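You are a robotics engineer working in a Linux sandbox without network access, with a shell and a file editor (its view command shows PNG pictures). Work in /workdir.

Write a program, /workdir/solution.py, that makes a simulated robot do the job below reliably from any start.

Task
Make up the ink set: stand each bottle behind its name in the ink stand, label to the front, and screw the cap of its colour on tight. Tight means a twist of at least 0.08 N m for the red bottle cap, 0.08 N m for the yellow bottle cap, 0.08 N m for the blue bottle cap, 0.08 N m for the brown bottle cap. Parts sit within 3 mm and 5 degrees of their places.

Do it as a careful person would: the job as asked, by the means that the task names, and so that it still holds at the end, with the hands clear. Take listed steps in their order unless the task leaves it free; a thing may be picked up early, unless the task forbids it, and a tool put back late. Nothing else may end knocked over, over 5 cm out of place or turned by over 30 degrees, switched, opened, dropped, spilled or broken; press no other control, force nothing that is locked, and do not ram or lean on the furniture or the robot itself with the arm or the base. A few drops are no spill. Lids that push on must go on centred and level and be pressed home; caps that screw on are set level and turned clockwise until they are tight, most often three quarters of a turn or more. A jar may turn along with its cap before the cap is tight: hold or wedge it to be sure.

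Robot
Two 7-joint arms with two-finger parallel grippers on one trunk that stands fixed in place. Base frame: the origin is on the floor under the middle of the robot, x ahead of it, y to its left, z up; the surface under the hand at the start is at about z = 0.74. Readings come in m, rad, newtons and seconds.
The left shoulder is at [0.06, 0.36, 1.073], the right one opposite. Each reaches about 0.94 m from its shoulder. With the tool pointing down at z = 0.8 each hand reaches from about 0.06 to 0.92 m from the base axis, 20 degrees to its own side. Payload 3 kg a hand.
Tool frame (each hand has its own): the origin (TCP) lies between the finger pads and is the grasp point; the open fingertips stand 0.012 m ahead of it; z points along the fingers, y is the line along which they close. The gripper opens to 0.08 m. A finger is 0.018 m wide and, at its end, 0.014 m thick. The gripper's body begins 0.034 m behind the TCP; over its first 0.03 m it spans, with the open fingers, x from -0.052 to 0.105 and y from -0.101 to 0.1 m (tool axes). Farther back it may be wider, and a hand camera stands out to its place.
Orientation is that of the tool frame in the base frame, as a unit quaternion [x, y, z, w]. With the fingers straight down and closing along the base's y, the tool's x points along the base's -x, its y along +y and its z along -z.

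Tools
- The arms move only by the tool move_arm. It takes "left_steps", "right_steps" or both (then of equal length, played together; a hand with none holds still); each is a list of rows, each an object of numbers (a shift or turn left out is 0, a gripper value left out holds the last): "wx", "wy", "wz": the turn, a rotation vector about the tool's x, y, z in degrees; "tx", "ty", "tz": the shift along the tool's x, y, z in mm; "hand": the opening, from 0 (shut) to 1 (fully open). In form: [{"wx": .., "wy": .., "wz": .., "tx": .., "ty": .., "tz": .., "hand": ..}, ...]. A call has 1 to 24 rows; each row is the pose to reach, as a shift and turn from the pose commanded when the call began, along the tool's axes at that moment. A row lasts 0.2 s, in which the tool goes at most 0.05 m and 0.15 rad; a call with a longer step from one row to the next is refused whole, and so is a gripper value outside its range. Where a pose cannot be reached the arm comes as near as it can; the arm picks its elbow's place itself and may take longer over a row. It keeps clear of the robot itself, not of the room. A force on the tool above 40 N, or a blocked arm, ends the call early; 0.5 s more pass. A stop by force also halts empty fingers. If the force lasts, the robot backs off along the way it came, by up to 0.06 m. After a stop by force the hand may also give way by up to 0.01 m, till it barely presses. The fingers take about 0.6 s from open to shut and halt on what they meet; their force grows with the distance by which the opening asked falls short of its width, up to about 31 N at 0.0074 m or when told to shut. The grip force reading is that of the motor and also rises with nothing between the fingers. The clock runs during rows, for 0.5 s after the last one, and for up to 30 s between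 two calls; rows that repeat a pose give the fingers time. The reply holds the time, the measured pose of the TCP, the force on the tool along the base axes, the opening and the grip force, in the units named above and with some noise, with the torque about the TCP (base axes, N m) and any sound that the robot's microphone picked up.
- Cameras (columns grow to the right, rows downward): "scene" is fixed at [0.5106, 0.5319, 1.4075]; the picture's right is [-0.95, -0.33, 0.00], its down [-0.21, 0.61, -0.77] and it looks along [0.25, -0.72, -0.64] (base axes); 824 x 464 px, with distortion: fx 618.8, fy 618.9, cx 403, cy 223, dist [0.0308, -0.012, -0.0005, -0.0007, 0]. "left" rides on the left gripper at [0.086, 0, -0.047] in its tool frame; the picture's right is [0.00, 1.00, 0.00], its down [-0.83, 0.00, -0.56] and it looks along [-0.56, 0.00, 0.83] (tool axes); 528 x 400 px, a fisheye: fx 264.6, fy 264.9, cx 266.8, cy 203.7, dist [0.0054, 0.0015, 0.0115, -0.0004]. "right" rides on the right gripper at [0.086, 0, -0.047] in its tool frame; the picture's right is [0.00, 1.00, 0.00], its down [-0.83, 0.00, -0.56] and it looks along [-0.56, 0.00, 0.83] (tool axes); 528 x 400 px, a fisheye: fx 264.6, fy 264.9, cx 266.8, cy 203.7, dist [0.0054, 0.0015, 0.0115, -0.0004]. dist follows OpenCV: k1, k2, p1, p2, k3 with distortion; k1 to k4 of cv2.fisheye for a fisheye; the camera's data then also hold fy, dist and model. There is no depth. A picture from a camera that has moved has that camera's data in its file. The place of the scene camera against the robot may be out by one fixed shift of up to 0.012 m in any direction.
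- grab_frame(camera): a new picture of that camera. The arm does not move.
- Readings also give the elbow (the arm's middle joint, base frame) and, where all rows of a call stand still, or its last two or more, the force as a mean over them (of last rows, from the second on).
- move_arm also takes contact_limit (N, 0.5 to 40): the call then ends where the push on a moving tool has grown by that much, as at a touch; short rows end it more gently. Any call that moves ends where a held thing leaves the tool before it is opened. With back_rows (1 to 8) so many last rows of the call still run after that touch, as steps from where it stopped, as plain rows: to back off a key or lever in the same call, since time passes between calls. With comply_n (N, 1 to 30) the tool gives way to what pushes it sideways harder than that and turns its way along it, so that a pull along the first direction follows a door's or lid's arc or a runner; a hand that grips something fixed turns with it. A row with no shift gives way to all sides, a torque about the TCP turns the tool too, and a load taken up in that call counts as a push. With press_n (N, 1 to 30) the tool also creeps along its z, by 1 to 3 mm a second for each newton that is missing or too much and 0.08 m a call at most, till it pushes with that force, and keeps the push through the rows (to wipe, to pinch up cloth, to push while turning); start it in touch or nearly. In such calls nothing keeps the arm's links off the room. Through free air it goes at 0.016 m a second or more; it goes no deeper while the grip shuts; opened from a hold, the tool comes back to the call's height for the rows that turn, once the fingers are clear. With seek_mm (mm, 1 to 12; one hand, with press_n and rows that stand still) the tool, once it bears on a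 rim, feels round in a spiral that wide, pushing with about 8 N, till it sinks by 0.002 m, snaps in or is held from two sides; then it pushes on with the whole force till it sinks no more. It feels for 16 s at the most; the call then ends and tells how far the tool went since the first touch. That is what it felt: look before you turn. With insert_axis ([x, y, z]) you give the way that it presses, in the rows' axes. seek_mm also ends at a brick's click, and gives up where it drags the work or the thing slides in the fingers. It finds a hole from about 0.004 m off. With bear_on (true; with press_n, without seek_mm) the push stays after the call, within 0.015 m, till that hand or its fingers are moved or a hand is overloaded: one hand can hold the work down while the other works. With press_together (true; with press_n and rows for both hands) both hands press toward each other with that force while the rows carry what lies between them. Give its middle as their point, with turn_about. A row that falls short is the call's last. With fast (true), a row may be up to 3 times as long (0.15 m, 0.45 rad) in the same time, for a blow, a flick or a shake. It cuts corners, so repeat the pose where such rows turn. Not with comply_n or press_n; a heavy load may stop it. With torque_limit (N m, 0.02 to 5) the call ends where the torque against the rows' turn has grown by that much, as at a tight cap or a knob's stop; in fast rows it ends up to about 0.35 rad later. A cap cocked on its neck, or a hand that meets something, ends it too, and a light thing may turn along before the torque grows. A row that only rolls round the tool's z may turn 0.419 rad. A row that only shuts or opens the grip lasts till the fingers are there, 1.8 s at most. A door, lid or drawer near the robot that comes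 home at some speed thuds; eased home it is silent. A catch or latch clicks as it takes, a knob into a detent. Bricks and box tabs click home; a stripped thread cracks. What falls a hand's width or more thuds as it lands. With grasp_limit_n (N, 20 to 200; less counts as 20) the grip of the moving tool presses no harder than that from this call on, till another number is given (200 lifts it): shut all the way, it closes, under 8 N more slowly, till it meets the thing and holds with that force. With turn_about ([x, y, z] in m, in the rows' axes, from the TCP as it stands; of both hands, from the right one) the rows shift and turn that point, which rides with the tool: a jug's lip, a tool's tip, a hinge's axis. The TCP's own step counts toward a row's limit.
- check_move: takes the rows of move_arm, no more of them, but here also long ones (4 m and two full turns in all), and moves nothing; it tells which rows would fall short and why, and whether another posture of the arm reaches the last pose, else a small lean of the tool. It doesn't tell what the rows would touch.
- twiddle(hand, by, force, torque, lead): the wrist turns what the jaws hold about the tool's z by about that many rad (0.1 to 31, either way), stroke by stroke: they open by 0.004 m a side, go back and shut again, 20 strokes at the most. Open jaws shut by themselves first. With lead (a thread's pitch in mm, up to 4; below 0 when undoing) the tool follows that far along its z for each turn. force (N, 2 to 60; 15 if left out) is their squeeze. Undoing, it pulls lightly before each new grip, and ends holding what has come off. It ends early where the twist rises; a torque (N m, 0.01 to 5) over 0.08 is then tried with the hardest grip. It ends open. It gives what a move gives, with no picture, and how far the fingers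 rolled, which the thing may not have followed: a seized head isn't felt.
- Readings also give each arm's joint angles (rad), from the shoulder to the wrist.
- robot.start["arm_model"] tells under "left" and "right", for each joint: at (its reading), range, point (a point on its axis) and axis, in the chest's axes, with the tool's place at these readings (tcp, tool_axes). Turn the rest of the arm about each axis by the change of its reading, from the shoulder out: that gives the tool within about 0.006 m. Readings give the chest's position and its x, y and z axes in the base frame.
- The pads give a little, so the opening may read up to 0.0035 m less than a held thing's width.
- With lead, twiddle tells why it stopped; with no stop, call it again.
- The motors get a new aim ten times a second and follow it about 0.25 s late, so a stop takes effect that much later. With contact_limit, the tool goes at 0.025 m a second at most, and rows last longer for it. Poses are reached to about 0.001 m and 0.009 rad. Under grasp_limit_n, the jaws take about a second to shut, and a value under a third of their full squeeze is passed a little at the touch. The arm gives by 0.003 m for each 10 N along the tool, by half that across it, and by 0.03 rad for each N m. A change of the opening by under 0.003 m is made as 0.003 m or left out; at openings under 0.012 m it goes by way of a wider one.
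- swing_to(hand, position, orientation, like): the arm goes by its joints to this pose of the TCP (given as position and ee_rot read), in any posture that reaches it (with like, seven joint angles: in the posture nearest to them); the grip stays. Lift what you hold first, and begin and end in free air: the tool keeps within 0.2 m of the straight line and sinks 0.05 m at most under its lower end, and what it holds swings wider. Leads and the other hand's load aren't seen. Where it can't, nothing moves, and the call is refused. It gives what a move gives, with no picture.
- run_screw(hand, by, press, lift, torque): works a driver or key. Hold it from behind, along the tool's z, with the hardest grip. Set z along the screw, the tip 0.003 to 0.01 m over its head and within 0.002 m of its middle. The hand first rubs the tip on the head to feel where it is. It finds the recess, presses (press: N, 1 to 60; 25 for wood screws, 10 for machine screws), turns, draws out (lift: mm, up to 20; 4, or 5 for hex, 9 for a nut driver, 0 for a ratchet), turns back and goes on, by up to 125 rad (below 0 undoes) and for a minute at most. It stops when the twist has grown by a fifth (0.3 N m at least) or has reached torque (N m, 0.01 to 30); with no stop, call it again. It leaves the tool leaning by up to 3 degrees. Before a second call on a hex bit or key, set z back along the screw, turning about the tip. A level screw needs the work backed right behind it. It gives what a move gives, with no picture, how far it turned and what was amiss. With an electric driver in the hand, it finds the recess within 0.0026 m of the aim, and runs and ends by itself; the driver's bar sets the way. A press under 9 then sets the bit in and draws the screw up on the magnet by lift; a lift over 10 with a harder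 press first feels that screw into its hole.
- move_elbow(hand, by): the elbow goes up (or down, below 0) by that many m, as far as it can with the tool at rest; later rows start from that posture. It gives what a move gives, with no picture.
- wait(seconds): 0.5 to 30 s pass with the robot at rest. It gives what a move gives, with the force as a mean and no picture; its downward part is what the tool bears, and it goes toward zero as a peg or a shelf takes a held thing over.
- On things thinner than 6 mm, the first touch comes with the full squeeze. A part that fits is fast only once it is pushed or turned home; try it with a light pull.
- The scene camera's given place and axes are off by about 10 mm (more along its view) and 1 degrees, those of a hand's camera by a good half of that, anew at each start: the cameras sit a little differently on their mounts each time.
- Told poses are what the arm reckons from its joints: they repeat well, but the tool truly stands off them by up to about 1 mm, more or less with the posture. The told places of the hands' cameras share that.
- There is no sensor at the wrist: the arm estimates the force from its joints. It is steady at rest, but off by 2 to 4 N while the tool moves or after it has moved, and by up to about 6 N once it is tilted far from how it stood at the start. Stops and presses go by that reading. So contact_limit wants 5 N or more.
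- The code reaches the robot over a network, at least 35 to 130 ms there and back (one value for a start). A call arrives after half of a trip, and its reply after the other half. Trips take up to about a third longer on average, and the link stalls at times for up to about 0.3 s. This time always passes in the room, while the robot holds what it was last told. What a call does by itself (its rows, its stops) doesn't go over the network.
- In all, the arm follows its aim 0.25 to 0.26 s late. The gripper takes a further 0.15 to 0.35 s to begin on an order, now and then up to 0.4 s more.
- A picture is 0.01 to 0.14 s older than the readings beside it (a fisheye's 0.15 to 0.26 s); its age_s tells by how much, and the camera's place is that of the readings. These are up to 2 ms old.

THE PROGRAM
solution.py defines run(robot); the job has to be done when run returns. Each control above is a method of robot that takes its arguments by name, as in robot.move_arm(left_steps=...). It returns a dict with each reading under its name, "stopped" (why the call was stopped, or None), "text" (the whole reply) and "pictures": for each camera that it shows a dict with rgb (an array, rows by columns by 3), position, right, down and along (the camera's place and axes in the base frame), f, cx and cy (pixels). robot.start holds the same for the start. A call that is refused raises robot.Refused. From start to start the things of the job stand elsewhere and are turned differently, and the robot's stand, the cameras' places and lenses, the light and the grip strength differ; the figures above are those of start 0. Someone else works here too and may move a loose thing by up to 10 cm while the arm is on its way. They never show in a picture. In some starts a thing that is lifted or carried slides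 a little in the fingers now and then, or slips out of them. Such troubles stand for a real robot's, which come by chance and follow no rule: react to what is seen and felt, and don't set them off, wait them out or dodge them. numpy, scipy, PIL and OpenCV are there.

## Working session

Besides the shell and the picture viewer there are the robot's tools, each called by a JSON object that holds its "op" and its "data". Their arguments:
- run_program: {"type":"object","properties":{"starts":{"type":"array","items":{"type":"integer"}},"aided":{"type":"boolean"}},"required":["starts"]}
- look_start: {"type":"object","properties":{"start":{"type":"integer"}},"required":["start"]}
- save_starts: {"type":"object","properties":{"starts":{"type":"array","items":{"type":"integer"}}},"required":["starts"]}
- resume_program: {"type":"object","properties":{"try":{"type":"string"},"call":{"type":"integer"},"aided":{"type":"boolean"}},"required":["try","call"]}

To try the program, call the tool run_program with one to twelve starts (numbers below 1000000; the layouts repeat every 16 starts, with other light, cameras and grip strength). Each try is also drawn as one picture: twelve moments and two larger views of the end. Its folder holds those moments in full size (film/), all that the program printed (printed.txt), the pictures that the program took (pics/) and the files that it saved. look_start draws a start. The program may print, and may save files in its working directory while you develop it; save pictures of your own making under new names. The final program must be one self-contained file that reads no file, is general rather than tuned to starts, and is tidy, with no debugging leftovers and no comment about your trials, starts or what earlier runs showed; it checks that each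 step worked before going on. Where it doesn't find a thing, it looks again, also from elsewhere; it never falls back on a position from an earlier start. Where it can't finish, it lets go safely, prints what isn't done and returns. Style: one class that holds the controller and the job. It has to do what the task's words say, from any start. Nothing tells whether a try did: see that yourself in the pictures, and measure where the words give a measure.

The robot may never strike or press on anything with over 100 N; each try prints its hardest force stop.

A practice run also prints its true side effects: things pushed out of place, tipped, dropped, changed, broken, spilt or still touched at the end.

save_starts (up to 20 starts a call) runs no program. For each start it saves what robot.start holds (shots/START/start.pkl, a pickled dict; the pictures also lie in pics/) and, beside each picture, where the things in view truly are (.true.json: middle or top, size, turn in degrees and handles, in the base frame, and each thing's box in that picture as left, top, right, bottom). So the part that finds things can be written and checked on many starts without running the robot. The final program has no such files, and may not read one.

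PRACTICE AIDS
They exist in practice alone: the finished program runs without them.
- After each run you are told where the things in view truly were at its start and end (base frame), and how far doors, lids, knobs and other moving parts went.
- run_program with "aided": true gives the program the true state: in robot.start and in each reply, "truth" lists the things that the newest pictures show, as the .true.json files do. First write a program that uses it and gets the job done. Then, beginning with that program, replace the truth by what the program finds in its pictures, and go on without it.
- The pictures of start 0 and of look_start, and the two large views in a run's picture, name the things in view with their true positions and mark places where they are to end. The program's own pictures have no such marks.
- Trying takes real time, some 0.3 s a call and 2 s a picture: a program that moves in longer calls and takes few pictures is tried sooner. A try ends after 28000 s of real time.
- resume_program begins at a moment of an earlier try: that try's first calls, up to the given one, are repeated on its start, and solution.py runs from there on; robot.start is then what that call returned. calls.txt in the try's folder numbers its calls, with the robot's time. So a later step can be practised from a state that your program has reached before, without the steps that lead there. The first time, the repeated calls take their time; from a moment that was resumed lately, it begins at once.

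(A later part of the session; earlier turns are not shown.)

```bash
cd /workdir && cat src/d_job.py src/e_run.py
```

```text
    # ---------------------------------------------------------------- finding the way about

    @staticmethod
    def viewpoint(arm, point, height, turn=0):
        """A pose as nearly over a point as the arm reaches, turned from the arm's direction."""
        reach = (point - SHOULDERS[arm])[:2]
        place = SHOULDERS[arm][:2] + unit(reach) * min(np.linalg.norm(reach), 0.78)
        return np.array([*place, height, bearing(reach) + turn, 0, 0])

    def find_stand(self):
        """Look over the bench with both hands till the stand is seen; gives the pictures."""
        views, best = [], 0
        for x, y, height in ((0.58, 0.18, 1.0), (0.66, 0.16, 0.98), (0.54, 0.3, 1.05)):
            for arm, side in ARMS.items():
                self.move(arm, np.array([x, side * y, height, -10 * side, 15, 0]))
                views.append(self.look(arm))
                self.park(arm)
                score, stand = self.search_stand(views[-1])
                if score > max(best, 0.55):
                    best, self.stand = score, stand
            if best:
                return views
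        raise RuntimeError("the ink stand is not to be seen")

    def calibrate(self, arm):
        """Find how a hand's camera sits on its mount from several pictures of the stand."""
        for height in (0.905, 0.93):
            front = self.on_stand((-0.04, 0, 0))
            poses = [self.viewpoint(arm, front, height, turn) for turn in (-55, 0, 55)]
            leant = poses[1] * (1, 1, 1, 0.5, 1, 1) + (0, 0, -0.02, 0, 18, 0)
            leant[:3] += turn_z(poses[1][3]) @ (0.03, 0, 0)
            views, pads = [], []
            for pose, opening in zip((*poses, leant), (0.08, 0.02, 0.08, 0.04)):
                self.grip(arm, opening)
                self.move(arm, pose)
                views.append(self.look(arm))
                pad = placed(PAD_EDGES, (0, self.opening(arm) / 2, 0), np.eye(3))
                pads.append(placed(np.vstack([pad, pad * (1, -1, 1)]), *self.tool(arm)))
            self.park(arm)
            if self.fit_mount(views, pads):
                return views
        raise RuntimeError(f"the {arm} camera does not make out the stand")

    def get_bearings(self):
        """Measure the stand, the cameras and the leaflet, and note the bottles and caps."""
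        for arm in reversed(ARMS):
            self.park(arm)
        overviews = self.find_stand()
        close_views = self.calibrate("right") + self.calibrate("left")
        for view in overviews + close_views:
            self.balance(view)
        self.read_tags(close_views)
        self.locate_leaflet(overviews)
        for view in overviews + close_views:
            self.note(view)

    def look_from(self, arm, pose):
        """Note what shows from a pose; gives the picture, or None if the hand can't get there."""
        if not self.travel(arm, pose):
            return None
        view = self.look(arm)
        self.note(view)
        return view

    def search(self, things):
        """Look from more and more places till the things have been found."""
        for height, turn in ((0.93, 0), (0.89, 70), (0.89, -70)):
            spots = self.on_stand(lattice((-0.14, -0.02), (0.24, 0.08, -0.08, -0.24), 0))
            spots = list(spots.reshape(-1, 3))
            while spots and any(thing.foot is None for thing in things):
                hand = min(self.pose.values(), key=lambda pose: pose[2])
                spot = spots.pop(np.argmin(np.linalg.norm(spots - hand[:3], axis=1)))
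                arm = "left" if spot[1] > 0 else "right"
                self.look_from(arm, self.viewpoint(arm, spot, height, turn))

    def find_label(self, bottle):
        """Take the camera round a bottle till its label shows."""
        for turn in (90, 0, -90, -180, -135, -45, 45):
            if bottle.foot is None or bottle.heading is not None:
                return
            arm = "left" if bottle.foot[1] > -0.05 else "right"
            self.look_from(arm, self.viewpoint(arm, bottle.foot, bottle.foot[2] + 0.125,
                                               turn * ARMS[arm]))

    # ---------------------------------------------------------------- picking and placing

    def pick(self, plan):
        """Come down on a thing, looking again on the way, and grip it; tells whether it is held."""
        arm, thing, pose = plan.arm, plan.thing, plan.pick.copy()
        opening = GRIPS[thing.kind].opening
        self.grip(arm, opening)
        if not self.travel(arm, raised(pose, 0.06)):
            return False
        self.note(self.look(arm))
        for height in (0.026, 0):
            if thing.foot is None or np.linalg.norm((thing.foot - pose[:3])[:2]) > 0.008:
                return False
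            pose[:2] = thing.foot[:2]
            clear = self.possible(arm, pose[None], self.hand_boxes(opening),
                                  self.obstacles(without=[thing], spare=0.001))[0]
            if not (clear and self.move(arm, raised(pose, height), contact_limit=TOUCH)):
                return False
            if height:
                fit = self.measure_near(self.look(arm), thing, thing.foot,
                                        turn_z(thing.heading or 0), ON_BENCH)
                thing.foot, thing.heading = (fit.foot, fit.heading) if fit else (None, None)
        self.grip(arm, 0)
        if self.holds(arm, thing) and self.take_measure(arm, thing):
            return True
        self.grip(arm, opening)
        self.lose(thing)
        return False

    def take_measure(self, arm, thing):
        """Record how a thing that still stands upright sits in the closed hand."""
        view = self.look(arm)
        place, axes = self.tool(arm)
        centred = thing.foot - axes[:, 1] * ((thing.foot - place) @ axes[:, 1])
        fit = self.measure_near(view, thing, centred, turn_z(thing.heading or 0),
                                GRIPS[thing.kind].spread)
        if fit:
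            thing.stage = "held"
            foot, turn = (fit.foot - place) @ axes, axes.T @ fit.axes
            self.held = SimpleNamespace(arm=arm, thing=thing, foot=foot, axes=turn,
                                        gripped=(foot, turn))
        return bool(fit)

    def check_load(self, view):
        """Measure how the load has moved since it was gripped; tells whether it was made out."""
        thing, grip = self.held.thing, GRIPS[self.held.thing.kind]
        (place, axes), (foot, turn) = self.tool(view.arm), self.held.gripped
        fit = self.measure_near(view, thing, place + axes @ foot, axes @ turn, grip.spread,
                                rises=np.linspace(0, -SAG, 6))
        if not fit:
            return False
        tilting = np.add(grip.spread, (0, 0, 0, 0.5, 4, 0))
        tilted = self.measure(view, thing, fit.foot, fit.axes, tilting) or fit
        if tilted.axes[:, 2] @ fit.axes[:, 2] < np.cos(np.radians(grip.tilt)):
            fit = tilted
        self.held.foot, self.held.axes = (fit.foot - place) @ axes, axes.T @ fit.axes
        return True

    def pose_for(self, pose, foot, heading):
        """The pose near the given one in which the load stands upright on `foot`."""
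        pose = pose.copy()
        for _ in range(2):
            axes = orientation(pose) @ self.held.axes
            pose[4] += np.degrees(np.arcsin(axes[:, 2] @ turn_z(pose[3])[:, 0]))
            if self.held.thing.kind == "bottle":
                pose[3] += wrap(heading - bearing(axes[:, 0]))
        pose[:3] = foot - orientation(pose) @ self.held.foot
        return pose

    @staticmethod
    def lose(thing):
        """Note that a thing is not where it was thought to be and has to be looked for."""
        thing.stage, thing.foot, thing.heading = "loose", None, None

    def still_held(self):
        """Whether there is a load; one that has slipped out is looked for from above."""
        if self.held and self.opening(self.held.arm) < 0.008:
            arm, thing, self.held = self.held.arm, self.held.thing, None
            self.lose(thing)
            thing.fell_at = self.pose[arm][:3]
            self.grip(arm, GRIPS[thing.kind].opening)
            self.move(arm, raised(self.pose[arm], 0.06))
            self.note(self.look(arm))
        return self.held is not None

    def release(self, stage, opening):
        """Take the push off the load, so that the fingers don't spring down, and let it go."""
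        arm, thing = self.held.arm, self.held.thing
        self.move(arm, raised(self.pose[arm], self.tool(arm)[0][2] - self.pose[arm][2]), rest=0)
        thing.foot, axes = self.load_frame()
        thing.stage, thing.seen_from = stage, np.inf
        thing.heading = bearing(axes[:, 0]) if thing.kind == "bottle" else None
        if stage == "loose":
            thing.foot[2] = BENCH
        self.grip(arm, opening)
        self.held = None
        self.move(arm, raised(self.pose[arm], 0.03), step=0.015)

    def lower(self, pose):
        """Gently lower the load till it is borne; gives how far it stays above the pose."""
        arm = self.held.arm
        self.move(arm, raised(pose, -0.003), step=0.0015, rest=0, contact_limit=TOUCH)
        return self.tool(arm)[0][2] - pose[2]

    def put_down(self, pose, foot, heading):
        """Stand the load on the bench."""
        arm = self.held.arm
        arrived = self.travel(arm, raised(self.pose_for(pose, foot, heading), SAG + 0.003))
        if not (self.still_held() and arrived):
            return
        self.check_load(self.look(arm))
        pose = self.pose_for(pose, foot, heading)
        self.move(arm, raised(pose, 0.012))
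        if self.still_held():
            self.lower(pose)
        if self.still_held():
            self.release("loose", GRIPS[self.held.thing.kind].opening)

    def line_up(self, plan, hover, nudge):
        """Measure load and stand, and hover over the load's place; gives its pose there or None."""
        view = self.look(plan.arm)
        if not (self.still_held() and self.check_load(view)):
            return None
        rise = self.refit_stand(view)
        foot = self.pocket(plan.thing.colour, plan.target.foot[2] + rise)
        pose = self.pose_for(plan.put, foot + turn_z(plan.put[3]) @ nudge, self.stand[3])
        if not self.possible(plan.arm, pose[None], self.hand_boxes(self.opening(plan.arm)),
                             self.around_home(plan.thing))[0]:
            return None
        self.settle(plan.arm, raised(pose, hover))
        return pose if self.still_held() else None

    def seat_bottle(self, plan):
        """Lower the held bottle into its pocket, easing it in where it catches."""
        arm, depth = plan.arm, STAND_TOP - POCKET_FLOOR
        pose = self.pose_for(plan.put, plan.target.foot, plan.target.heading)
        if not self.travel(arm, raised(pose, depth + SAG + 0.002)):
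            return
        for nudge in NUDGES:
            pose = self.line_up(plan, depth + 0.005, nudge)
            if pose is None:
                return
            left = self.lower(pose)
            for _ in range(2):
                if not self.still_held() or not SEATED < left < depth - 0.001:
                    break
                self.move(arm, *raised(pose, left) + EASING, step=0.003, rest=0)
                left = self.lower(pose)
            if not self.still_held():
                return
            if left < depth - 0.007:
                self.release("placed", STROKE_OPENING)
                self.check_bottle(self.look(arm), plan.thing)
                return
            self.move(arm, raised(pose, depth + 0.007), step=0.01)

    def check_bottle(self, view, bottle):
        """See that a bottle stands right down in its pocket; else it counts as loose again."""
        rise = self.refit_stand(view)
        bottle.foot, bottle.heading = self.pocket(bottle.colour, POCKET_FLOOR), self.stand[3]
        fit = self.measure_near(view, bottle, bottle.foot + (0, 0, rise), turn_z(bottle.heading),
                                AT_HOME, rises=(0, 0.004, 0.008))
        if fit and fit.foot[2] - rise > POCKET_FLOOR + SEATED:
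            bottle.stage, bottle.foot = "loose", fit.foot

    def set_cap(self, plan):
        """Set the held cap level on its bottle's neck and start it on the thread."""
        arm, hover = plan.arm, 0.012
        above = raised(self.pose_for(plan.put, plan.target.foot, 0), hover + 0.006)
        if not self.travel(arm, above):
            return
        for nudge in NUDGES:
            pose = self.line_up(plan, hover, nudge)
            if pose is None:
                return
            left = self.lower(pose)
            if not self.still_held():
                return
            if left < -0.002:
                self.lose(self.things["bottle", plan.thing.colour])
                return
            if left <= SEATED:
                # The thread may have taken, and lifting the cap now would lift the bottle.
                turned = raised(pose, left - THREAD_PITCH / 12) - (0, 0, 0, 30, 0, 0)
                clear = self.possible(arm, between([pose, turned], 0.01, 5),
                                      self.hand_boxes(STROKE_OPENING), self.around_home(plan.thing))
                if clear.all():
                    self.move(arm, turned, rest=0)
                self.release("placed", STROKE_OPENING)
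                return
            self.move(arm, raised(pose, hover + 0.004), step=0.01)

    def transfer(self, plan):
        """Carry out a plan; what can't be delivered is stood back where it came from."""
        arm, thing = plan.arm, plan.thing
        thing.tries += 1
        if not self.pick(plan):
            self.move(arm, raised(self.pose[arm], 0.04))
            if thing.foot is None:
                self.note(self.look(arm))
            return
        self.move(arm, raised(self.pose[arm], 0.012), step=0.006, rest=0)
        if self.still_held() and self.holds(arm, thing):
            if not plan.target.fixed:
                self.put_down(plan.put, plan.target.foot, plan.target.heading)
            elif thing.kind == "bottle":
                self.seat_bottle(plan)
            else:
                self.set_cap(plan)
        if self.still_held():
            self.put_down(plan.pick, plan.source.foot, plan.source.heading)
        if self.still_held():
            raise RuntimeError(f"no way to put the {thing.colour} {thing.kind} down")

    def turn_over(self, bottle, plan):
        """Grip a toppled bottle and put it down the way that the plan has it."""
        arm, (foot, turn) = plan.arm, plan.lie
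        self.grip(arm, WIDE_OPENING)
        if not (self.travel(arm, raised(plan.pick, 0.06))
                and self.move(arm, plan.pick, contact_limit=TOUCH)):
            return
        self.grip(arm, 0)
        place, axes = self.tool(arm)
        bottle.stage = "held"
        self.held = SimpleNamespace(arm=arm, thing=bottle, foot=(foot - place) @ axes,
                                    axes=axes.T @ turn)
        self.travel(arm, raised(plan.put, 0.025))
        if self.still_held():
            self.lower(raised(self.pose[arm], plan.put[2] - 0.005 - self.pose[arm][2]))
        if self.still_held():
            self.release("loose", WIDE_OPENING)
            self.lose(bottle)
            bottle.fell_at = self.pose[arm][:3]

    def recover(self, bottle):
        """Look from all sides at where a bottle fell and, if it has toppled, stand it up."""
        for _ in range(6):
            arm, views = "left" if bottle.fell_at[1] > -0.05 else "right", []
            for turn in ARMS[arm] * np.array([0, 90, -90, -180]):
                views.append(self.look_from(arm, self.viewpoint(arm, bottle.fell_at, 0.91, turn)))
                if bottle.foot is not None:
                    return
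            views = list(filter(None, views))
            lie = len(views) > 1 and self.locate_fallen(views, bottle)
            if not lie:
                return
            foot, axis = lie[0], lie[1][:, 2]
            stopper = foot + SHOULDER_HEIGHT * axis
            if np.linalg.norm((stopper - bottle.fell_at)[:2]) > 0.05:
                bottle.fell_at = stopper
            elif axis[2] > np.cos(np.radians(6)):
                bottle.foot = stopper - (0, 0, SHOULDER_HEIGHT)
                if np.linalg.norm(bottle.foot - self.pocket(bottle.colour, POCKET_FLOOR)) < 0.01:
                    self.suppose_home(bottle)
                return
            else:
                plan = self.plan_righting(bottle, lie)
                if not plan:
                    return
                self.turn_over(bottle, plan)

    # ---------------------------------------------------------------- screwing

    def cap_lift(self, arm, cap):
        """How far a cap on its bottle is from being screwed home; None if it isn't there."""
        view = self.look(arm)
        home = CAP_HOME + self.refit_stand(view)
        feet = self.pocket(cap.colour, home) + lattice(0, 0, np.arange(0, 0.009, 0.002))
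        fit = self.measure_best(view, cap, feet, np.eye(3), AT_HOME)
        if fit is None:
            return None
        cap.foot = self.pocket(cap.colour, fit.foot[2])
        return fit.foot[2] - home

    def stroke(self, arm, cap, start, end, force):
        """Grip a cap, turn it and let go; gives the twist that it bore, or None if it is gone.

        The twist is the amount by which the torque on the hand drops as the fingers open.
        """
        self.move(arm, start, rest=0)
        self.grip(arm, 0, force)
        gripped = self.holds(arm, cap)
        if gripped:
            self.move(arm, end, rest=0)
        torque = self.robot.wait(seconds=0.5)[f"{arm}_wrist_torque"][2]
        self.grip(arm, STROKE_OPENING)
        return torque - self.state[f"{arm}_wrist_torque"][2] if gripped else None

    def tighten(self, arm, cap, start, end, lift):
        """Turn a cap through its lift and on till it bears the twist; tells whether it does.

        Friction in the arm hides some of the twist, so it is felt at three angles of the wrist.
        """
        sweep = start[3] - end[3]
        short = (end - start) * min(20 / sweep, 1)
        needed = 360 * lift / THREAD_PITCH + 60
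        for turned in np.arange(sweep, max(needed, 0) + 600, sweep):
            force = 20 if turned < needed + 360 else 200
            twists = [self.stroke(arm, cap, start, end, force)]
            if twists[0] is None:
                return False
            if turned >= needed:
                twists += [self.stroke(arm, cap, pose, pose + short, force) or 0
                           for pose in ((start + end - short) / 2, start)]
                if np.median(twists) > TIGHT:
                    return True
        return False

    def screw(self, cap):
        """Turn a cap stroke by stroke till it is felt to be tight and seen to be down."""
        cap.tries += 1
        arm, start, end = self.plan_strokes(cap)
        self.grip(arm, STROKE_OPENING)
        if not self.travel(arm, raised(start, 0.03)):
            return
        lift = self.cap_lift(arm, cap)
        if lift is None:
            self.lose(cap)
            return
        start[:2] = end[:2] = cap.foot[:2]
        self.settle(arm, raised(start, 0.025))
        tight = (self.move(arm, start, contact_limit=TOUCH)
                 and self.tighten(arm, cap, start, end, lift))
        self.move(arm, raised(self.pose[arm], 0.03), step=0.015)
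        lift = self.cap_lift(arm, cap)
        if tight and lift is not None and lift < 0.003:
            cap.stage = "tight"

    # ---------------------------------------------------------------- the job

    def pending(self, kind, stage):
        return [thing for thing in self.things.values()
                if (thing.kind, thing.stage) == (kind, stage) and thing.tries < TRIES
                and (kind == "bottle" or self.things["bottle", thing.colour].stage == "placed")]

    def suppose_home(self, thing):
        """Take it that a thing which is nowhere on the bench has dropped into its place.

        The next step with it begins with a close look, which bears that out or not.
        """
        thing.tries += 1
        thing.foot = self.home(thing).foot
        if thing.kind == "bottle":
            thing.heading = self.stand[3]
        else:
            thing.stage = "placed"

    def advance(self):
        """Take the next step: bottles first, then cap after cap. Tells whether there was one."""
        bottles = self.pending("bottle", "loose")
        if not bottles and self.pending("cap", "placed"):
            self.screw(self.pending("cap", "placed")[0])
            return True
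        things = bottles or self.pending("cap", "loose")
        if not things:
            return False
        for bottle in bottles:
            if bottle.foot is None and bottle.fell_at is not None:
                self.recover(bottle)
        self.search(things)
        for thing in things:
            if thing.foot is None:
                self.suppose_home(thing)
            elif thing.kind == "bottle":
                self.find_label(thing)
        known = [thing for thing in things if thing.stage == "loose" and thing.foot is not None
                 and (thing.kind == "cap" or thing.heading is not None)]
        plan = self.plan(known) if known else None
        if plan:
            self.transfer(plan)
        else:
            for thing in things:
                if thing.stage == "loose":
                    self.lose(thing)
                    thing.tries += 2
        return True

    def let_go(self):
        """Stand a load down where it is and take both hands away."""
        if self.held:
            arm = self.held.arm
            self.lower(raised(self.pose[arm], BENCH - self.load_frame()[0][2]))
            self.release("loose", GRIPS[self.held.thing.kind].opening)
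        for arm in sorted(ARMS, key=lambda arm: self.pose[arm][2]):
            self.park(arm)

    def run(self):
        try:
            self.get_bearings()
            while self.advance():
                pass
        except (RuntimeError, self.robot.Refused) as error:
            print(f"Stopped: {error}")
        self.let_go()
        goals = {"bottle": ("placed", "in its pocket"), "cap": ("tight", "screwed on tight")}
        undone = [f"the {thing.colour} {thing.kind} is not {goals[thing.kind][1]}"
                  for thing in self.things.values() if thing.stage != goals[thing.kind][0]]
        print("Not done: " + "; ".join(undone) if undone else "The ink set is made up.")


def run(robot):
    InkSetJob(robot).run()
```

```bash
cd /workdir && cat dev/devtail.py dev/t23.py dev/sum.sh dev/fall.sh dev/ed.py; ls runs | tail -40
```

```text
import pickle, time, traceback
np.set_printoptions(precision=1, suppress=True, linewidth=220)
def _f(v):
    if isinstance(v, SimpleNamespace):
        if hasattr(v, 'lie'): return f'turn({v.arm} {_f(v.pick)} -> {_f(v.put)})'
        if hasattr(v, 'pick'): return f"plan({v.thing.colour} {v.thing.kind} {v.arm} {'home' if v.target.fixed else 'spot'} {_f(v.pick)} -> {_f(v.put)})"
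        if hasattr(v, 'kind'): return f"{v.colour} {v.kind}"
        if hasattr(v, 'share'): return f"fit({v.foot*1000} h{v.heading or 0:.1f} tilt{np.degrees(v.axes[:2,2])} n{v.count} {v.share:.2f})"
        if hasattr(v, 'rgb'): return f"view{v.index}"
        return 'ns'
    if isinstance(v, np.ndarray):
        if v.shape == (6,): return str(v * [1000, 1000, 1000, 1, 1, 1])
        if v.shape == (3,): return str(v * 1000)
        if v.shape == (3, 3): return f'az {bearing(v[:, 2]):.0f} tilt {np.degrees(np.arccos(v[2, 2])):.0f}'
        return 'arr'
    if isinstance(v, (float, np.floating)): return f"{v:.4f}"
    if isinstance(v, (list, tuple)): return '(' + ','.join(_f(a) for a in v) + ')'
    return str(v)
class Dev(InkSetJob):
    depth = 0
    def __init__(self, robot):
        super().__init__(robot); self.log = []
    def say(self, *a): print(f"{self.state['t']:6.1f}", ' ' * self.depth, *a)
    def look(self, arm):
        robot = self.robot; job = self
        class Tap:
            def grab_frame(s, camera):
                o = robot.grab_frame(camera=camera)
                snap = pickle.dumps({k: v for k, v in job.__dict__.items() if k not in ('robot', 'log', 'state')})
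                job.log.append((arm, dict(o), dict({k: v for k, v in job.state.items() if k != 'pictures'}, snap=snap))); return o
        self.robot = Tap()
        try: view = super().look(arm)
        finally: self.robot = robot
        view.index = len(self.log) - 1
        return view
    def move(self, arm, *goals, **kw):
        ok = super().move(arm, *goals, **kw)
        o = self.state
        extra = [l[:120] for l in o['text'].split('\n') if not l.startswith(('t:', 'left', 'right', 'chest', 'stopped'))]
        if not ok or extra or 'torque_limit' in kw:
            p, R = self.tool(arm)
            self.say('MOVE', arm, ok, _f(goals[-1]), 'err', (p - goals[-1][:3]) * 1000, Rotation.from_matrix(R @ orientation(goals[-1]).T).as_rotvec(degrees=True), 'F', o[arm + '_ft_force'], 'Tz', o[arm + '_wrist_torque'][2], 'op', o[arm + '_opening'], (o['stopped'] or '')[:70], extra or '')
        return ok
    def note(self, view):
        before = {k: (t.foot, t.heading) for k, t in self.things.items()}
        super().note(view)
        for k, t in self.things.items():
            f, h = before[k]
            if (f is None) != (t.foot is None) or (f is not None and np.linalg.norm(f - t.foot) > 0.006) or (h is None) != (t.heading is None):
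                self.say('NOTE', _f(view), _f(t), _f(f), '->', _f(t.foot), _f(t.heading))
    def check_load(self, view):
        f, R = self.held.foot, self.held.axes
        ok = super().check_load(view)
        now = self.true_in_hand(self.held.thing, view.arm)
        if now is not None and self.gripped is not None:
            d = self.tool(view.arm)[1] @ (now[0] - self.gripped[0]) * 1000
            if np.linalg.norm(d) > 1.8 or now[1] > 2: self.say('TRUE SLIDE', _f(self.held.thing), _f(view), d, 'tilt', now[1])
        if not ok or np.linalg.norm(f - self.held.foot) > 0.0015 or Rotation.from_matrix(self.held.axes @ R.T).magnitude() > 0.04:
            A = self.tool(view.arm)[1]
            self.say('SLID' if ok else 'LOAD NOT SEEN', _f(view), A @ (self.held.foot - f) * 1000, Rotation.from_matrix(A @ self.held.axes @ R.T @ A.T).as_rotvec(degrees=True))
        return ok
    def true_in_hand(self, thing, arm):
        name = thing.colour if thing.kind == 'cap' else dict(red='madder', yellow='weld', blue='woad', brown='walnut')[thing.colour]
        T = [t for t in self.log[-1][1].get('truth', []) if t['name'].startswith(name)]
        p, R = self.tool(arm)
        return ((np.array(T[0]['centre']) - p) @ R, T[0]['tilt']) if T else None
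    def take_measure(self, arm, thing):
        r = super().take_measure(arm, thing); self.gripped = self.true_in_hand(thing, arm); return r
    def still_held(self):
        h = self.held
        if h and not self.holds(h.arm, h.thing): self.say('DROPPED' if self.opening(h.arm) < 0.008 else 'HANGING', _f(h.thing), _f(self.pose[h.arm]), self.opening(h.arm))
        return super().still_held()
    def refit_stand(self, view):
        s = self.stand; r = super().refit_stand(view); self.say('stand', _f(view), (self.stand - s + (0, 0, r, 0)) * [1000, 1000, 1000, 1] if s is not self.stand else 'NO FIT'); return r
    def route(self, arm, goal):
        w = super().route(arm, goal)
        if w is None: self.say('NO ROUTE', arm, _f(self.pose[arm]), _f(goal))
        return w
    def measure(self, view, thing, *a, **k):
        r = super().measure(view, thing, *a, **k)
        if not self.quiet: self.say('measure', _f(view), _f(thing), _f(r))
        return r
    quiet = False
    def measure_best(self, view, thing, *a, **k):
        self.quiet = True; r = super().measure_best(view, thing, *a, **k); self.quiet = False
        self.say('measure_best', _f(view), _f(thing), _f(r)); return r
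    def stroke(self, *a):
        r = super().stroke(*a); self.twists = getattr(self, 'twists', []) + [r and round(r, 2)]; return r
    def tighten0(self, *a):
        self.twists = []; r = InkSetJob.tighten(self, *a); self.say('TWISTS', self.twists); return r
    def line_up(self, plan, *a, **k):
        r = super().line_up(plan, *a, **k)
        if r is not None and 'truth' in self.robot.start:
            T = {t['name']: t for t in self.robot.grab_frame(camera=plan.arm)['truth']}
            self.T = {**getattr(self, 'T', {}), **T}
            st = [t for n, t in self.T.items() if n.startswith('ink stand')]
            me = [t for n, t in T.items() if n.startswith(plan.thing.colour if plan.thing.kind == 'cap' else dict(red='madder', yellow='weld', blue='woad', brown='walnut')[plan.thing.colour])]
            if st and me:
                c = np.array(st[0]['centre'])[:2] + (0, self.slots[plan.thing.colour] * POCKET_PITCH)
                self.say('TRUE OFFSET', _f(plan.thing), plan.arm, _f(r), (np.array(me[0]['centre'])[:2] - c) * 1000, me[0]['yaw'], me[0]['tilt'], 'z', me[0]['centre'][2])
            else: self.say('TRUE ?', list(T))
        return r
def _trace(name):
    base = getattr(InkSetJob, name)
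    def method(self, *a, **k):
        self.depth += 1; t = time.process_time()
        try: r = base(self, *a, **k)
        finally: self.depth -= 1
        self.say(name.upper(), *[_f(v) for v in a if not hasattr(v, 'pick')], '=', _f(r) if name not in ('calibrate', 'find_stand') else (self.stand * [1000, 1000, 1000, 1], self.mount[a[0]] * 1000 if a else ''), f"cpu {time.process_time()-t:.1f}" if name in ('plan', 'plan_righting', 'locate_fallen') else '')
        return r
    setattr(Dev, name, method)
for _n in ['plan', 'pick', 'lower', 'check_bottle', 'plan_strokes', 'cap_lift', 'screw', 'calibrate', 'find_stand', 'release', 'look_from', 'locate_fallen', 'plan_righting', 'turn_over', 'recover']: _trace(_n)
Dev.tighten = Dev.tighten0
INJECT = {}
class Dropper:
    """opens the fingers at a random row of a carry"""
    def __init__(self, robot):
        self.robot = robot; self.start = robot.start; self.Refused = robot.Refused; self.held = None; self.count = {'cap': 0, 'bottle': 0}
        self.rng = np.random.default_rng(int(abs(robot.start['left_position'][0] * 1e4 + robot.start['right_position'][1] * 1e7)) + INJECT.get('seed', 0))
    def __getattr__(self, n): return getattr(self.robot, n)
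    def move_arm(self, **k):
        job = self.job
        if job.held is not self.held:
            self.held = job.held; self.left = None
            if job.held and hasattr(job.held, 'gripped') and self.count[job.held.thing.kind] < INJECT.get(job.held.thing.kind, 0) and job.held.thing.tries == 1:
                self.left = self.rng.uniform(*INJECT.get('rows', (0, 1)))
        rows = job.held and k.get(job.held.arm + '_steps')
        if rows and self.left is not None and 'hand' not in rows[0] and job.carrying:
            if True:
                key = job.held.arm + '_steps'; th = job.held.thing
                n = int(self.left * job.carrying) - job.done
                job.done += len(rows)
                if n < len(rows):
                    self.left = None; self.count[th.kind] += 1; n = max(n - 1, 0)
                    k[key] = rows[:n] + [dict(r, hand=0.6) for r in rows[n:n + 4]]
                    self.robot.move_arm(**k); self.robot.wait(seconds=1.5)
                    o = dict(self.robot.move_arm(**{key: [{'hand': 0}]})); o['stopped'] = 'injected drop'
                    if 'truth' in self.start:
                        name = th.colour if th.kind == 'cap' else dict(red='madder', yellow='weld', blue='woad', brown='walnut')[th.colour]
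                        T = [t for c in ('scene', job.held.arm) for t in self.robot.grab_frame(camera=c)['truth'] if t['name'].startswith(name)]
                        job.say('INJECTED', th.colour, th.kind, 'hand', job.off_stand(np.array(o[job.held.arm + '_position'])) * 1000, [(job.off_stand(np.array(t['centre'])) * 1000, t['tilt'], t['yaw']) for t in T[:1]])
                    return o
        return self.robot.move_arm(**k)
_move = Dev.move
def _carry(self, arm, *goals, **kw):
    self.carrying = len(between([self.pose[arm], *goals], kw.get('step', .035), 8)) + 2 if self.held and len(goals) == 4 else 0; self.done = 0
    return _move(self, arm, *goals, **kw)
Dev.move = _carry
_advance = Dev.advance
def _adv(self):
    if INJECT.get('nocaps') and not self.pending('bottle', 'loose'): return False
    return _advance(self)
Dev.advance = _adv
_locate = Dev.locate_fallen
def _loc(self, views, bottle):
    name = dict(red='madder', yellow='weld', blue='woad', brown='walnut')[bottle.colour]
    T = [t for v in views for t in self.log[v.index][1].get('truth', []) if t['name'].startswith(name)]
    self.say('TRUE LIE', bottle.colour, [v.index for v in views], [(t['centre'], t['tilt'], t['yaw']) for t in T[:1]])
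    r = _locate(self, views, bottle)
    if r: self.say('centre', _f(r[0] + 0.035 * r[1][:, 2]))
    return r
Dev.locate_fallen = _loc
def run(robot):
    import sys, io, contextlib
    if INJECT: robot = Dropper(robot)
    job = Dev(robot)
    if INJECT: robot.job = job
    buffer = io.StringIO()
    try:
        with contextlib.redirect_stdout(buffer):
            try: job.run()
            except Exception: print(traceback.format_exc())
    finally:
        text = buffer.getvalue(); open('trace.txt', 'w').write(text)
        pickle.dump(job.log, open('log.pkl', 'wb'))
        print({w: text.count(w) for w in ['SLID ', 'TRUE SLIDE', 'DROPPED', 'NO ROUTE', 'NOT SEEN', 'PICK = False', 'LOOK_FROM', 'LOWER', 'TURN_OVER']}, text.strip().split('\n')[-1][:300])
import sys,re,glob,time,ast; sys.path.insert(0,'dev')
from replay import *
def cases(pattern):
    for r in sorted(glob.glob('runs/'+pattern)):
        last=None
        for l in open(r+'/trace.txt'):
            m=re.search(r'TRUE LIE (\w+) (\[.*?\]) (\[.*\])',l)
            if m and ast.literal_eval(m[3]):
                T=ast.literal_eval(m[3])[0]
                if T[0][2]<0.82 and (m[1],T[0])!=last: yield r[5:],m[1],ast.literal_eval(m[2]),T
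                last=(m[1],T[0])
def load(run,col,idx):
    vs=[]
    for k in idx:
        j,v=at(run,k); vs.append(v)
    b=j.things['bottle',col]; b.fell_at=np.append(b.fell_at,0)[:3]
    return j,vs,j.things['bottle',col]
if __name__=='__main__':
    tiles=[]
    for n,(run,col,idx,T) in enumerate(cases(sys.argv[1])):
        j,vs,b=load(run,col,idx); t=time.time(); r=j.locate_fallen(vs,b)
        print(n,run,col,np.array(T[0])*1000,T[1:],'|',r and ((r[0]+0.035*r[1][:,2]-T[0])*1000,round(bearing(r[1][:,2])),round(np.degrees(np.arccos(r[1][2,2])))),getattr(j,'dbg',''),f'{time.time()-t:.1f}s')
        if str(n) in sys.argv[2:]:
            for v in vs:
                c=j.project(v,np.array(T[0]))
                e=thing_edges(j,v,'bottle',*(r or (np.array(T[0])-(0,0,.035),np.eye(3))),label=False)
                tiles.append(overlay(j,v,e,size=170,zoom=2,centre=c,channel=(.3,.35,.35)))
    if tiles: sheet(tiles,4)
#!/bin/bash
# notable events of runs
for r in "$@"; do echo "== $r"; grep -E "SLID|DROPPED|NO ROUTE|NOT SEEN|PICK = False|measure.* None|measure_best.*bottle|NO FIT|= False|Stopped|Error|LOWER.*= (0.00[2-9]|0.0[1-9]|-0.00[2-9])|PLAN .*= None|sound|thud" $r/trace.txt | cut -c1-${W:-170}; done
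#!/bin/bash
for r in "$@"; do echo == $r; grep -E "INJECTED|TRUE LIE|LOCATE|PLAN|NO ROUTE|MOVE|PICK = F|Stopped|Error" $r/trace.txt | grep -vE "injected drop|force on the tool|the force|the f *$" | sed -E 's/\((view[0-9]+,?)+\) //; s/ bottle//g; s/array//g; s/  +/ /g; s/ cpu.*//; s/PLAN_RIGHTING \w+ \(.*\) = /RIGHT /; s/LOCATE_FALLEN \w+ = /LOC /; s/(plan\(\w+ \w+ \w+) .*/\1/; s/\.[0-9]\b//g' | cut -c1-${W:-130} | head -${N:-40}; done
def sub(path, old, new, count=1):
    s=open(path).read(); assert s.count(old)>=1, (path, old[:70]); open(path,'w').write(s.replace(old,new,count))
def method(path, name, new):
    """replace a whole method by name"""
    import re
    s=open(path).read()
    m=re.search(r'(    @staticmethod\n)?    def '+name+r'\(.*?(?=\n    (?:def |@staticmethod|# -----)|\Z)', s, re.S)
    assert m, name
    open(path,'w').write(s[:m.start()]+new.strip('\n')+'\n'+s[m.end():] if new.strip() else s[:m.start()]+s[m.end()+1:])
021_start91
021_start93
021_start94
021_start95
021_start96
021_start97
021_start98
021_start99
022_start200
022_start201
022_start202
022_start203
022_start204
022_start205
022_start206
022_start207
022_start208
022_start209
022_start210
022_start211
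023_start213
023_start214
023_start215
023_start216
024_start213
024_start214
024_start215
024_start216
025_start213
025_start214
025_start215
025_start216
026_start217
026_start218
026_start219
026_start220
026_start221
026_start222
026_start224
026_start228
```

```bash
cd /workdir && N=60 W=170 dev/fall.sh runs/026_start219 runs/026_start224; grep -n "TURN_OVER" runs/026_start228/trace.txt | head -3; N=30 W=200 dev/fall.sh runs/026_start228
```

```text
== runs/026_start219
 84 PLAN (yellow,blue,brown) = plan(yellow left home
 99 INJECTED yellow hand [-15 29 895. ] [(([-102, 41, 758. ]), 90, -90)]
 124 TRUE LIE yellow [19, 20, 21, 22] [([0.678, 0.122, 0.758], 90, -90)]
 124 LOC ([714 118. 766],az 176 tilt 95)
 152 TRUE LIE yellow [23, 24, 25, 26] [([0.678, 0.122, 0.758], 90, -90)]
 152 LOC ([714. 122 761],az 180 tilt 91)
 152 RIGHT turn(left [641. 122 759 -0. 40. 180. ] -> [700 120 813. -45. 45. 0. ])
 231 PLAN (red,yellow,blue,brown) = plan(brown left home
 247 INJECTED brown hand [-19 31 854] [(([-78, 96, 760. ]), 103, -98)]
 275 TRUE LIE brown [42, 43, 44, 45] [([0.702, 0.177, 0.76], 103, -98)]
 275 LOC None
 367 PLAN (red,yellow,blue,brown) = plan(blue left home
 383 INJECTED blue hand [-14 19 854] [(([-67, 3, 758. ]), 90, 92)]
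 409 TRUE LIE blue [74, 75, 76, 77] [([0.713, 0.084, 0.758], 90, 92)]
 409 LOC ([733 112 774],az -126 tilt 103)
 436 TRUE LIE blue [78, 79, 80, 81] [([0.713, 0.084, 0.758], 90, 92)]
 436 LOC ([733 112 755. ],az -126 tilt 86)
 436 RIGHT None
 532 PLAN (red,yellow,blue,brown) = plan(red left home
 551 INJECTED red hand [ -1 77 852] [(([-13, 81, 803. ]), 0, -91)]
 577 TRUE LIE red [110, 111, 112, 113] [([0.767, 0.162, 0.803], 0, -91)]
 577 LOC ([766 158 768],az 73 tilt 3)
 595 PLAN (red,yellow,blue,brown) = plan(red left home
 617 PLAN (yellow,blue,brown) = plan(yellow left spot
 647 PLAN (yellow,blue,brown) = plan(yellow left home
 674 PLAN (blue,brown) = plan(blue left spot
 681 PICK = False 
 700 TRUE LIE blue [133, 134, 135, 136] [([0.722, 0.072, 0.758], 90, 75)]
 700 LOC ([731 104 778],az -108 tilt 106)
 700 RIGHT None
 809 PLAN (blue,brown) = plan(brown right spot
 828 PICK = False 
 855 TRUE LIE brown [164, 165, 166, 167] [([0.71, 0.166, 0.762], 90, -104)]
 855 LOC ([744 156 774],az 165 tilt 100)
 883 TRUE LIE brown [168, 169, 170, 171] [([0.71, 0.166, 0.762], 90, -104)]
 883 LOC ([744 158 765],az 167 tilt 92)
 883 RIGHT turn(left [673 175 763 -13 35. 180. ] -> [700 119 813. -60. 45. 0. ])
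 909 MOVE left False [700 119 838. -60. 45. 0. ] err [-26 54 -7] [ 78 -58 -107. ] F [1, -0, -0] Tz 0.05 op 0 stopped in row 4 (left hand): the held thing left the tool; t
 934 TRUE LIE brown [173, 174, 175, 176] [([0.709, 0.165, 0.758], 90, -103)]
 934 LOC ([743 156 760],az 166 tilt 91)
 934 RIGHT turn(left [672 174 759 -13 35. 180. ] -> [700 119 813. -75. 45. 0. ])
 984 PLAN (blue,brown) = plan(brown right home
1021 PLAN (blue) = plan(blue left spot
1036 PICK = False 
1055 TRUE LIE blue [187, 188, 189, 190] [([0.722, 0.072, 0.758], 90, 75)]
1055 LOC ([731 103 779],az -108 tilt 108)
1055 RIGHT None
1163 PLAN (blue) = plan(blue left spot
1170 PICK = False 
1189 TRUE LIE blue [218, 219, 220, 221] [([0.722, 0.072, 0.758], 90, 75)]
1189 LOC ([733 103 776],az -111 tilt 105)
1189 RIGHT None
1297 PLAN (blue) = plan(blue left spot
1304 PICK = False 
== runs/026_start224
 101 PLAN (red,yellow,blue,brown) = plan(blue right home
 120 INJECTED blue hand [-11 -10 853] [(([-55, 49, 775. ]), 0, -88)]
 141 PLAN (red,yellow,blue,brown) = plan(red left home
 154 INJECTED red hand [ -1 77 854] [(([-19, 190, 758. ]), 90, 87)]
 182 TRUE LIE red [27, 28, 29, 30] [([0.809, 0.121, 0.758], 90, 87)]
 182 LOC None
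 277 PLAN (red,yellow,blue,brown) = plan(blue right home
 304 PLAN (red,yellow,brown) = plan(red left home
 319 PICK = False 
 339 TRUE LIE red [63, 64, 65, 66] [([0.809, 0.121, 0.758], 90, 87)]
 339 LOC None
 434 PLAN (red,yellow,brown) = plan(red left home
 447 PICK = False 
 467 TRUE LIE red [94, 95, 96, 97] [([0.809, 0.121, 0.758], 90, 87)]
 467 LOC None
 562 PLAN (red,yellow,brown) = plan(red left home
 575 PICK = False 
 594 TRUE LIE red [125, 126, 127, 128] [([0.809, 0.121, 0.758], 90, 87)]
 594 LOC None
 689 PLAN (red,yellow,brown) = plan(red left home
 703 PICK = False 
 704 PLAN (yellow,brown) = plan(yellow left spot
 724 INJECTED yellow hand [-139 59 894] [(([-139, 58, 775. ]), 0, -132)]
 740 PLAN (yellow,brown) = plan(yellow right home
 772 PLAN (brown) = plan(brown left spot
 792 INJECTED brown hand [-71 183 894] [(([-52, 285, 763. ]), 90, 11)]
 820 TRUE LIE brown [171, 172, 173, 174] [([0.779, 0.216, 0.763], 90, 11)]
 820 LOC ([776. 179. 778],az 94 tilt 101)
 848 TRUE LIE brown [175, 176, 177, 178] [([0.779, 0.216, 0.763], 90, 11)]
 848 LOC ([787. 181 761],az 103 tilt 86)
 848 RIGHT None
 895 TRUE LIE brown [182, 183, 184, 185] [([0.779, 0.216, 0.763], 90, 11)]
 895 LOC ([786 181 761],az 102 tilt 87)
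 895 RIGHT None
 942 TRUE LIE brown [189, 190, 191, 192] [([0.779, 0.216, 0.763], 90, 11)]
 942 LOC ([788 181 763],az 104 tilt 88)
 942 RIGHT None
 989 TRUE LIE brown [196, 197, 198, 199] [([0.779, 0.216, 0.763], 90, 11)]
 989 LOC ([786. 181 764],az 102 tilt 89)
 989 RIGHT None
223: 611.9   TURN_OVER yellow bottle = None 
233: 646.2   TURN_OVER yellow bottle = None 
243: 680.7   TURN_OVER yellow bottle = None 
== runs/026_start228
 92 PLAN (red,yellow,blue,brown) = plan(yellow left home
 105 INJECTED yellow hand [ -0 26 851] [(([-107, 48, 758. ]), 90, -107)]
 131 TRUE LIE yellow [21, 22, 23, 24] [([0.674, 0.18, 0.758], 90, -107)]
 131 LOC ([707. 177 787],az 167 tilt 115)
 158 TRUE LIE yellow [25, 26, 27, 28] [([0.674, 0.18, 0.758], 90, -107)]
 158 LOC ([709 171 759],az 164 tilt 91)
 158 RIGHT None
 257 PLAN (red,yellow,blue,brown) = plan(red left home
 276 INJECTED red hand [ 0 78 853] [(([-67, 71, 758. ]), 90, 139)]
 301 TRUE LIE red [57, 58, 59, 60] [([0.714, 0.203, 0.758], 90, 139)]
 301 LOC ([748 206 777],az -178 tilt 106)
 329 TRUE LIE red [61, 62, 63, 64] [([0.714, 0.203, 0.758], 90, 139)]
 329 LOC ([747 204 780],az -180 tilt 109)
 329 RIGHT None
 427 PLAN (red,yellow,blue,brown) = plan(brown left home
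 446 INJECTED brown hand [-37. -38. 852] [(([-66, -5, 775. ]), 0, -99)]
 462 PLAN (red,yellow,blue,brown) = plan(brown left home
 517 PLAN (red,yellow,blue) = plan(blue left spot
 536 INJECTED blue hand [-103 157 824] [(([-104, 157, 775. ]), 0, -175)]
 544 PLAN (red,yellow,blue) = plan(blue left home
 568 PLAN (red,yellow) = plan(yellow left spot
 576 PICK = False 
 595 TRUE LIE yellow [119, 120, 121, 122] [([0.664, 0.175, 0.758], 90, -127)]
 595 LOC ([690 151 754],az 140 tilt 86)
 595 RIGHT turn(left [658 178 757 -40. 15. 0. ] -> [674 152 758. 0. 20. 0. ])
 629 TRUE LIE yellow [123, 124, 125, 126] [([0.664, 0.175, 0.758], 90, -127)]
 629 LOC ([690 152 754],az 141 tilt 86)
 629 RIGHT turn(left [658 178 757 -39 15. 0. ] -> [674 152 758. 0. 20. 0. ])
 663 TRUE LIE yellow [127, 128, 129, 130] [([0.664, 0.175, 0.758], 90, -127)]
 663 LOC ([689 150 754],az 139 tilt 86)
```

```bash
cd /workdir && python dev/t23.py '02[3-6]_*' 2>&1 | cut -c1-170
```

```text
0 023_start213 red [780.  96. 787.] (48, -90.0) | (array([ 1.06, -0.73, -2.07]), -94, 43)  5.3s
1 023_start214 yellow [722.  57. 803.] (2, -105.0) | (array([-1.47,  0.79, -0.68]), -4, 3)  5.2s
2 023_start214 blue [730.   4. 783.] (0, -90.0) | (array([-1.14,  1.11, -0.45]), -53, 1)  5.2s
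3 023_start214 brown [742. -48. 786.] (52, -90.0) | (array([ 0.47,  0.99, -2.25]), -2, 48)  5.4s
4 023_start214 brown [ 578. -146.  763.] (90, -36.0) | (array([ 2.46, -0.46,  4.76]), -130, 94)  4.9s
5 023_start214 yellow [724.  57. 802.] (6, -101.0) | (array([-1.62,  0.97, -0.25]), -8, 7)  5.1s
6 023_start214 yellow [727.  56. 801.] (13, -100.0) | (array([-0.75,  0.99, -0.04]), -20, 14)  4.9s
7 023_start214 yellow [732.  53. 800.] (22, -99.0) | (array([-0.46,  1.28,  1.43]), -25, 24)  4.8s
8 023_start215 yellow [830.  56. 783.] (0, -90.0) | (array([-2.12,  2.03,  0.05]), -49, 4)  5.1s
9 023_start215 yellow [761.  61. 758.] (90, -32.0) | (array([-0.85,  1.61, -0.19]), 57, 85)  5.4s
10 023_start216 yellow [678. 103. 758.] (90, -115.0) | None  5.0s
11 023_start216 blue [779.  54. 783.] (0, -90.0) | (array([-0.26, -0.38, -0.11]), 39, 1)  5.1s
12 023_start216 red [754. 154. 803.] (0, -87.0) | (array([ 0.09,  0.47, -0.23]), 25, 0)  5.2s
13 023_start216 brown [686. -25. 758.] (90, 55.0) | (array([1.51, 0.61, 3.4 ]), -166, 94)  5.3s
14 023_start216 brown [697. -22. 760.] (101, 17.0) | (array([-0.26,  0.37, -0.88]), -163, 96)  5.3s
15 024_start213 red [793.  96. 792.] (53, -101.0) | (array([-0.69, -0.15, -0.88]), -39, 51)  5.5s
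16 024_start213 brown [779. -47. 783.] (0, -90.0) | (array([-0.12,  0.15, -0.06]), 0, 1)  5.5s
17 024_start213 brown [779. -48. 783.] (0, -91.0) | (array([-1.03,  0.03, -0.13]), 13, 3)  5.5s
18 024_start214 yellow [734.  53. 800.] (19, -96.0) | (array([-1.75,  1.17,  0.05]), -28, 20)  5.5s
19 024_start214 blue [729.   5. 783.] (0, -90.0) | (array([0.12, 0.74, 0.23]), -131, 1)  5.6s
20 024_start214 red [730. 109. 783.] (0, -90.0) | (array([-1.19,  0.74,  0.09]), -66, 1)  5.4s
21 024_start214 blue [729.   5. 783.] (0, -90.0) | (array([0.04, 0.15, 0.37]), 143, 1)  5.5s
22 024_start214 red [730. 109. 783.] (0, -90.0) | (array([-0.94,  0.74,  0.55]), -114, 1)  5.5s
23 024_start214 blue [729.   5. 783.] (0, -90.0) | (array([0.05, 0.7 , 0.11]), -148, 1)  5.5s
24 024_start214 red [730. 109. 783.] (0, -90.0) | (array([-0.77,  0.64,  0.02]), -130, 1)  5.2s
25 024_start214 blue [729.   5. 783.] (0, -90.0) | (array([0.19, 0.54, 0.26]), -180, 1)  5.4s
26 024_start215 yellow [823.  56. 796.] (14, -90.0) | (array([-0.82,  0.35, -0.14]), 180, 13)  5.3s
27 024_start215 brown [834. -44. 796.] (11, -89.0) | (array([-0.8 ,  1.08,  0.28]), 35, 10)  5.3s
28 024_start215 red [830. 108. 783.] (0, -90.0) | (array([-1.4 ,  1.81,  0.42]), -45, 2)  5.2s
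29 024_start216 yellow [672.  96. 758.] (90, -90.0) | (array([ 1.48, -0.85,  4.17]), -180, 96)  5.2s
30 024_start216 blue [780.  54. 783.] (0, -90.0) | (array([-0.03,  0.42, -0.33]), -31, 1)  5.3s
31 024_start216 red [792. 158. 785.] (59, -90.0) | (array([ 1.37,  0.21, -2.22]), 0, 53)  5.1s
32 024_start216 brown [ 588. -141.  758.] (90, 87.0) | (array([ 0.11,  0.21, -1.43]), -94, 85)  5.1s
33 024_start216 brown [ 602. -140.  758.] (90, 1.0) | (array([-0.  , -0.46, -1.26]), 179, 85)  5.3s
34 024_start216 blue [781.  54. 783.] (0, -90.0) | (array([-0.91,  0.2 , -0.4 ]), 26, 1)  4.9s
35 025_start213 yellow [703. -18. 758.] (90, -50.0) | (array([ 1.89, -0.67,  8.43]), -52, 105)  5.3s
36 025_start213 yellow [701.  11. 758.] (90, -150.0) | (array([ 0.16,  0.41, -0.16]), -150, 86)  5.5s
37 025_start213 red [779. 108. 783.] (0, -90.0) | (array([-0.24, -0.13,  0.52]), 17, 1)  5.3s
38 025_start213 brown [779. -60. 787.] (46, -90.0) | (array([-0.11,  0.11, -0.33]), -91, 44)  5.4s
39 025_start214 yellow [720.  56. 803.] (0, -108.0) | (array([-0.81,  1.08, -0.28]), -35, 1)  5.2s
40 025_start214 blue [730.   4. 783.] (0, -90.0) | (array([-0.18,  0.83,  0.1 ]), -153, 0)  5.2s
41 025_start214 brown [729. -47. 783.] (0, -90.0) | (array([0.  , 0.56, 0.  ]), -88, 1)  5.6s
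42 025_start214 red [704. 109. 803.] (0, -86.0) | (array([-0.21,  0.34, -0.05]), 169, 1)  5.6s
43 025_start215 yellow [830.  56. 783.] (0, -90.0) | (array([-3.11, -0.23,  0.05]), 25, 5)  5.5s
44 025_start215 brown [812. -20. 803.] (0, -85.0) | (array([-0.96,  2.12,  0.14]), -53, 1)  5.4s
45 025_start215 red [830. 104. 794.] (8, -90.0) | (array([-1.27,  1.13, -0.39]), -74, 8)  5.0s
46 025_start215 brown [812. -20. 803.] (0, -85.0) | (array([-1.38,  4.33, -0.06]), -76, 7)  5.2s
47 025_start216 yellow [678.  96. 758.] (90, -86.0) | (array([1.25, 0.41, 3.54]), -175, 94)  5.4s
48 025_start216 blue [779.  53. 783.] (0, -90.0) | (array([-0.21,  0.66, -0.2 ]), 75, 0)  5.5s
49 025_start216 red [762. 154. 803.] (0, -88.0) | (array([-0.41, -0.05, -0.61]), 93, 0)  5.5s
50 025_start216 brown [779. -10. 786.] (53, -90.0) | (array([ 0.06, -0.51, -1.63]), -90, 49)  5.4s
51 026_start217 yellow [756.  26. 791.] (90, -78.0) | (array([ 0.8 , -1.35, -4.4 ]), 15, 78)  5.6s
52 026_start217 yellow [650.  20. 763.] (90, 89.0) | (array([ 0.42, -1.41, -1.34]), 176, 84)  5.5s
53 026_start217 brown [730.  19. 785.] (56, -90.0) | (array([ 2.75,  5.63, -5.84]), 96, 39)  5.7s
54 026_start218 yellow [780.   6. 783.] (0, -90.0) | (array([0.24, 0.38, 0.3 ]), -45, 1)  5.6s
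55 026_start219 yellow [678. 122. 758.] (90, -90.0) | (array([ 2.11, -1.78,  4.98]), 176, 95)  5.5s
56 026_start219 brown [702. 177. 760.] (103, -98.0) | None  5.6s
57 026_start219 blue [713.  84. 758.] (90, 92.0) | (array([0.16, 0.88, 8.33]), -126, 103)  5.9s
58 026_start219 red [767. 162. 803.] (0, -91.0) | (array([-0.2 , -1.46,  0.32]), 73, 3)  5.7s
59 026_start219 blue [722.  72. 758.] (90, 75.0) | (array([-0.93,  0.63, 10.93]), -108, 106)  5.6s
60 026_start219 brown [710. 166. 762.] (90, -104.0) | (array([ 1.11, -0.42,  6.64]), 165, 100)  5.4s
61 026_start219 brown [709. 165. 758.] (90, -103.0) | (array([0.35, 0.17, 2.02]), 166, 91)  5.4s
62 026_start219 blue [722.  72. 758.] (90, 75.0) | (array([-1.33,  0.12, 10.94]), -108, 108)  5.3s
63 026_start220 red [878. 164. 784.] (0, -88.0) | (array([-0.8 , -0.49,  0.76]), -3, 1)  5.5s
64 026_start221 blue [627. 108. 758.] (90, -161.0) | (array([-1.83, -2.39,  2.33]), -157, 86)  5.4s
65 026_start221 brown [706.   7. 803.] (0, -93.0) | (array([-0.33,  0.31,  0.32]), -47, 1)  5.1s
66 026_start221 blue [627. 108. 758.] (90, -161.0) | (array([-0.22, -0.54, -1.67]), -161, 85)  5.4s
67 026_start222 yellow [750. -39. 803.] (0, -81.0) | (array([ 0.32, -0.11, -0.19]), -160, 1)  5.3s
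68 026_start224 red [809. 121. 758.] (90, 87.0) | None  5.4s
69 026_start224 brown [779. 216. 763.] (90, 11.0) | (array([-5.32, -2.72,  8.62]), 94, 101)  5.1s
70 026_start228 yellow [674. 180. 758.] (90, -107.0) | (array([ 1.98,  4.59, 14.84]), 167, 115)  5.4s
71 026_start228 red [714. 203. 758.] (90, 139.0) | (array([0.96, 2.69, 9.81]), -178, 106)  5.6s
72 026_start228 yellow [664. 175. 758.] (90, -127.0) | (array([-0.41, -0.76, -1.27]), 140, 86)  5.2s
73 026_start228 red [715. 204. 758.] (90, -180.0) | (array([ 1.43,  0.16, -1.34]), 179, 86)  5.0s
74 026_start228 yellow [661. 174. 758.] (90, -127.0) | (array([-0.9 ,  0.37, -1.66]), 140, 85)  5.1s
75 026_start228 red [715. 203. 758.] (90, -180.0) | (array([0.41, 1.6 , 9.63]), 179, 107)  5.2s
76 026_start228 yellow [660. 173. 758.] (90, -128.0) | (array([ 0.92,  4.23, 11.42]), 146, 110)  5.1s
77 026_start228 red [715. 204. 758.] (90, -180.0) | (array([0.53, 0.43, 9.23]), 178, 106)  5.1s
```

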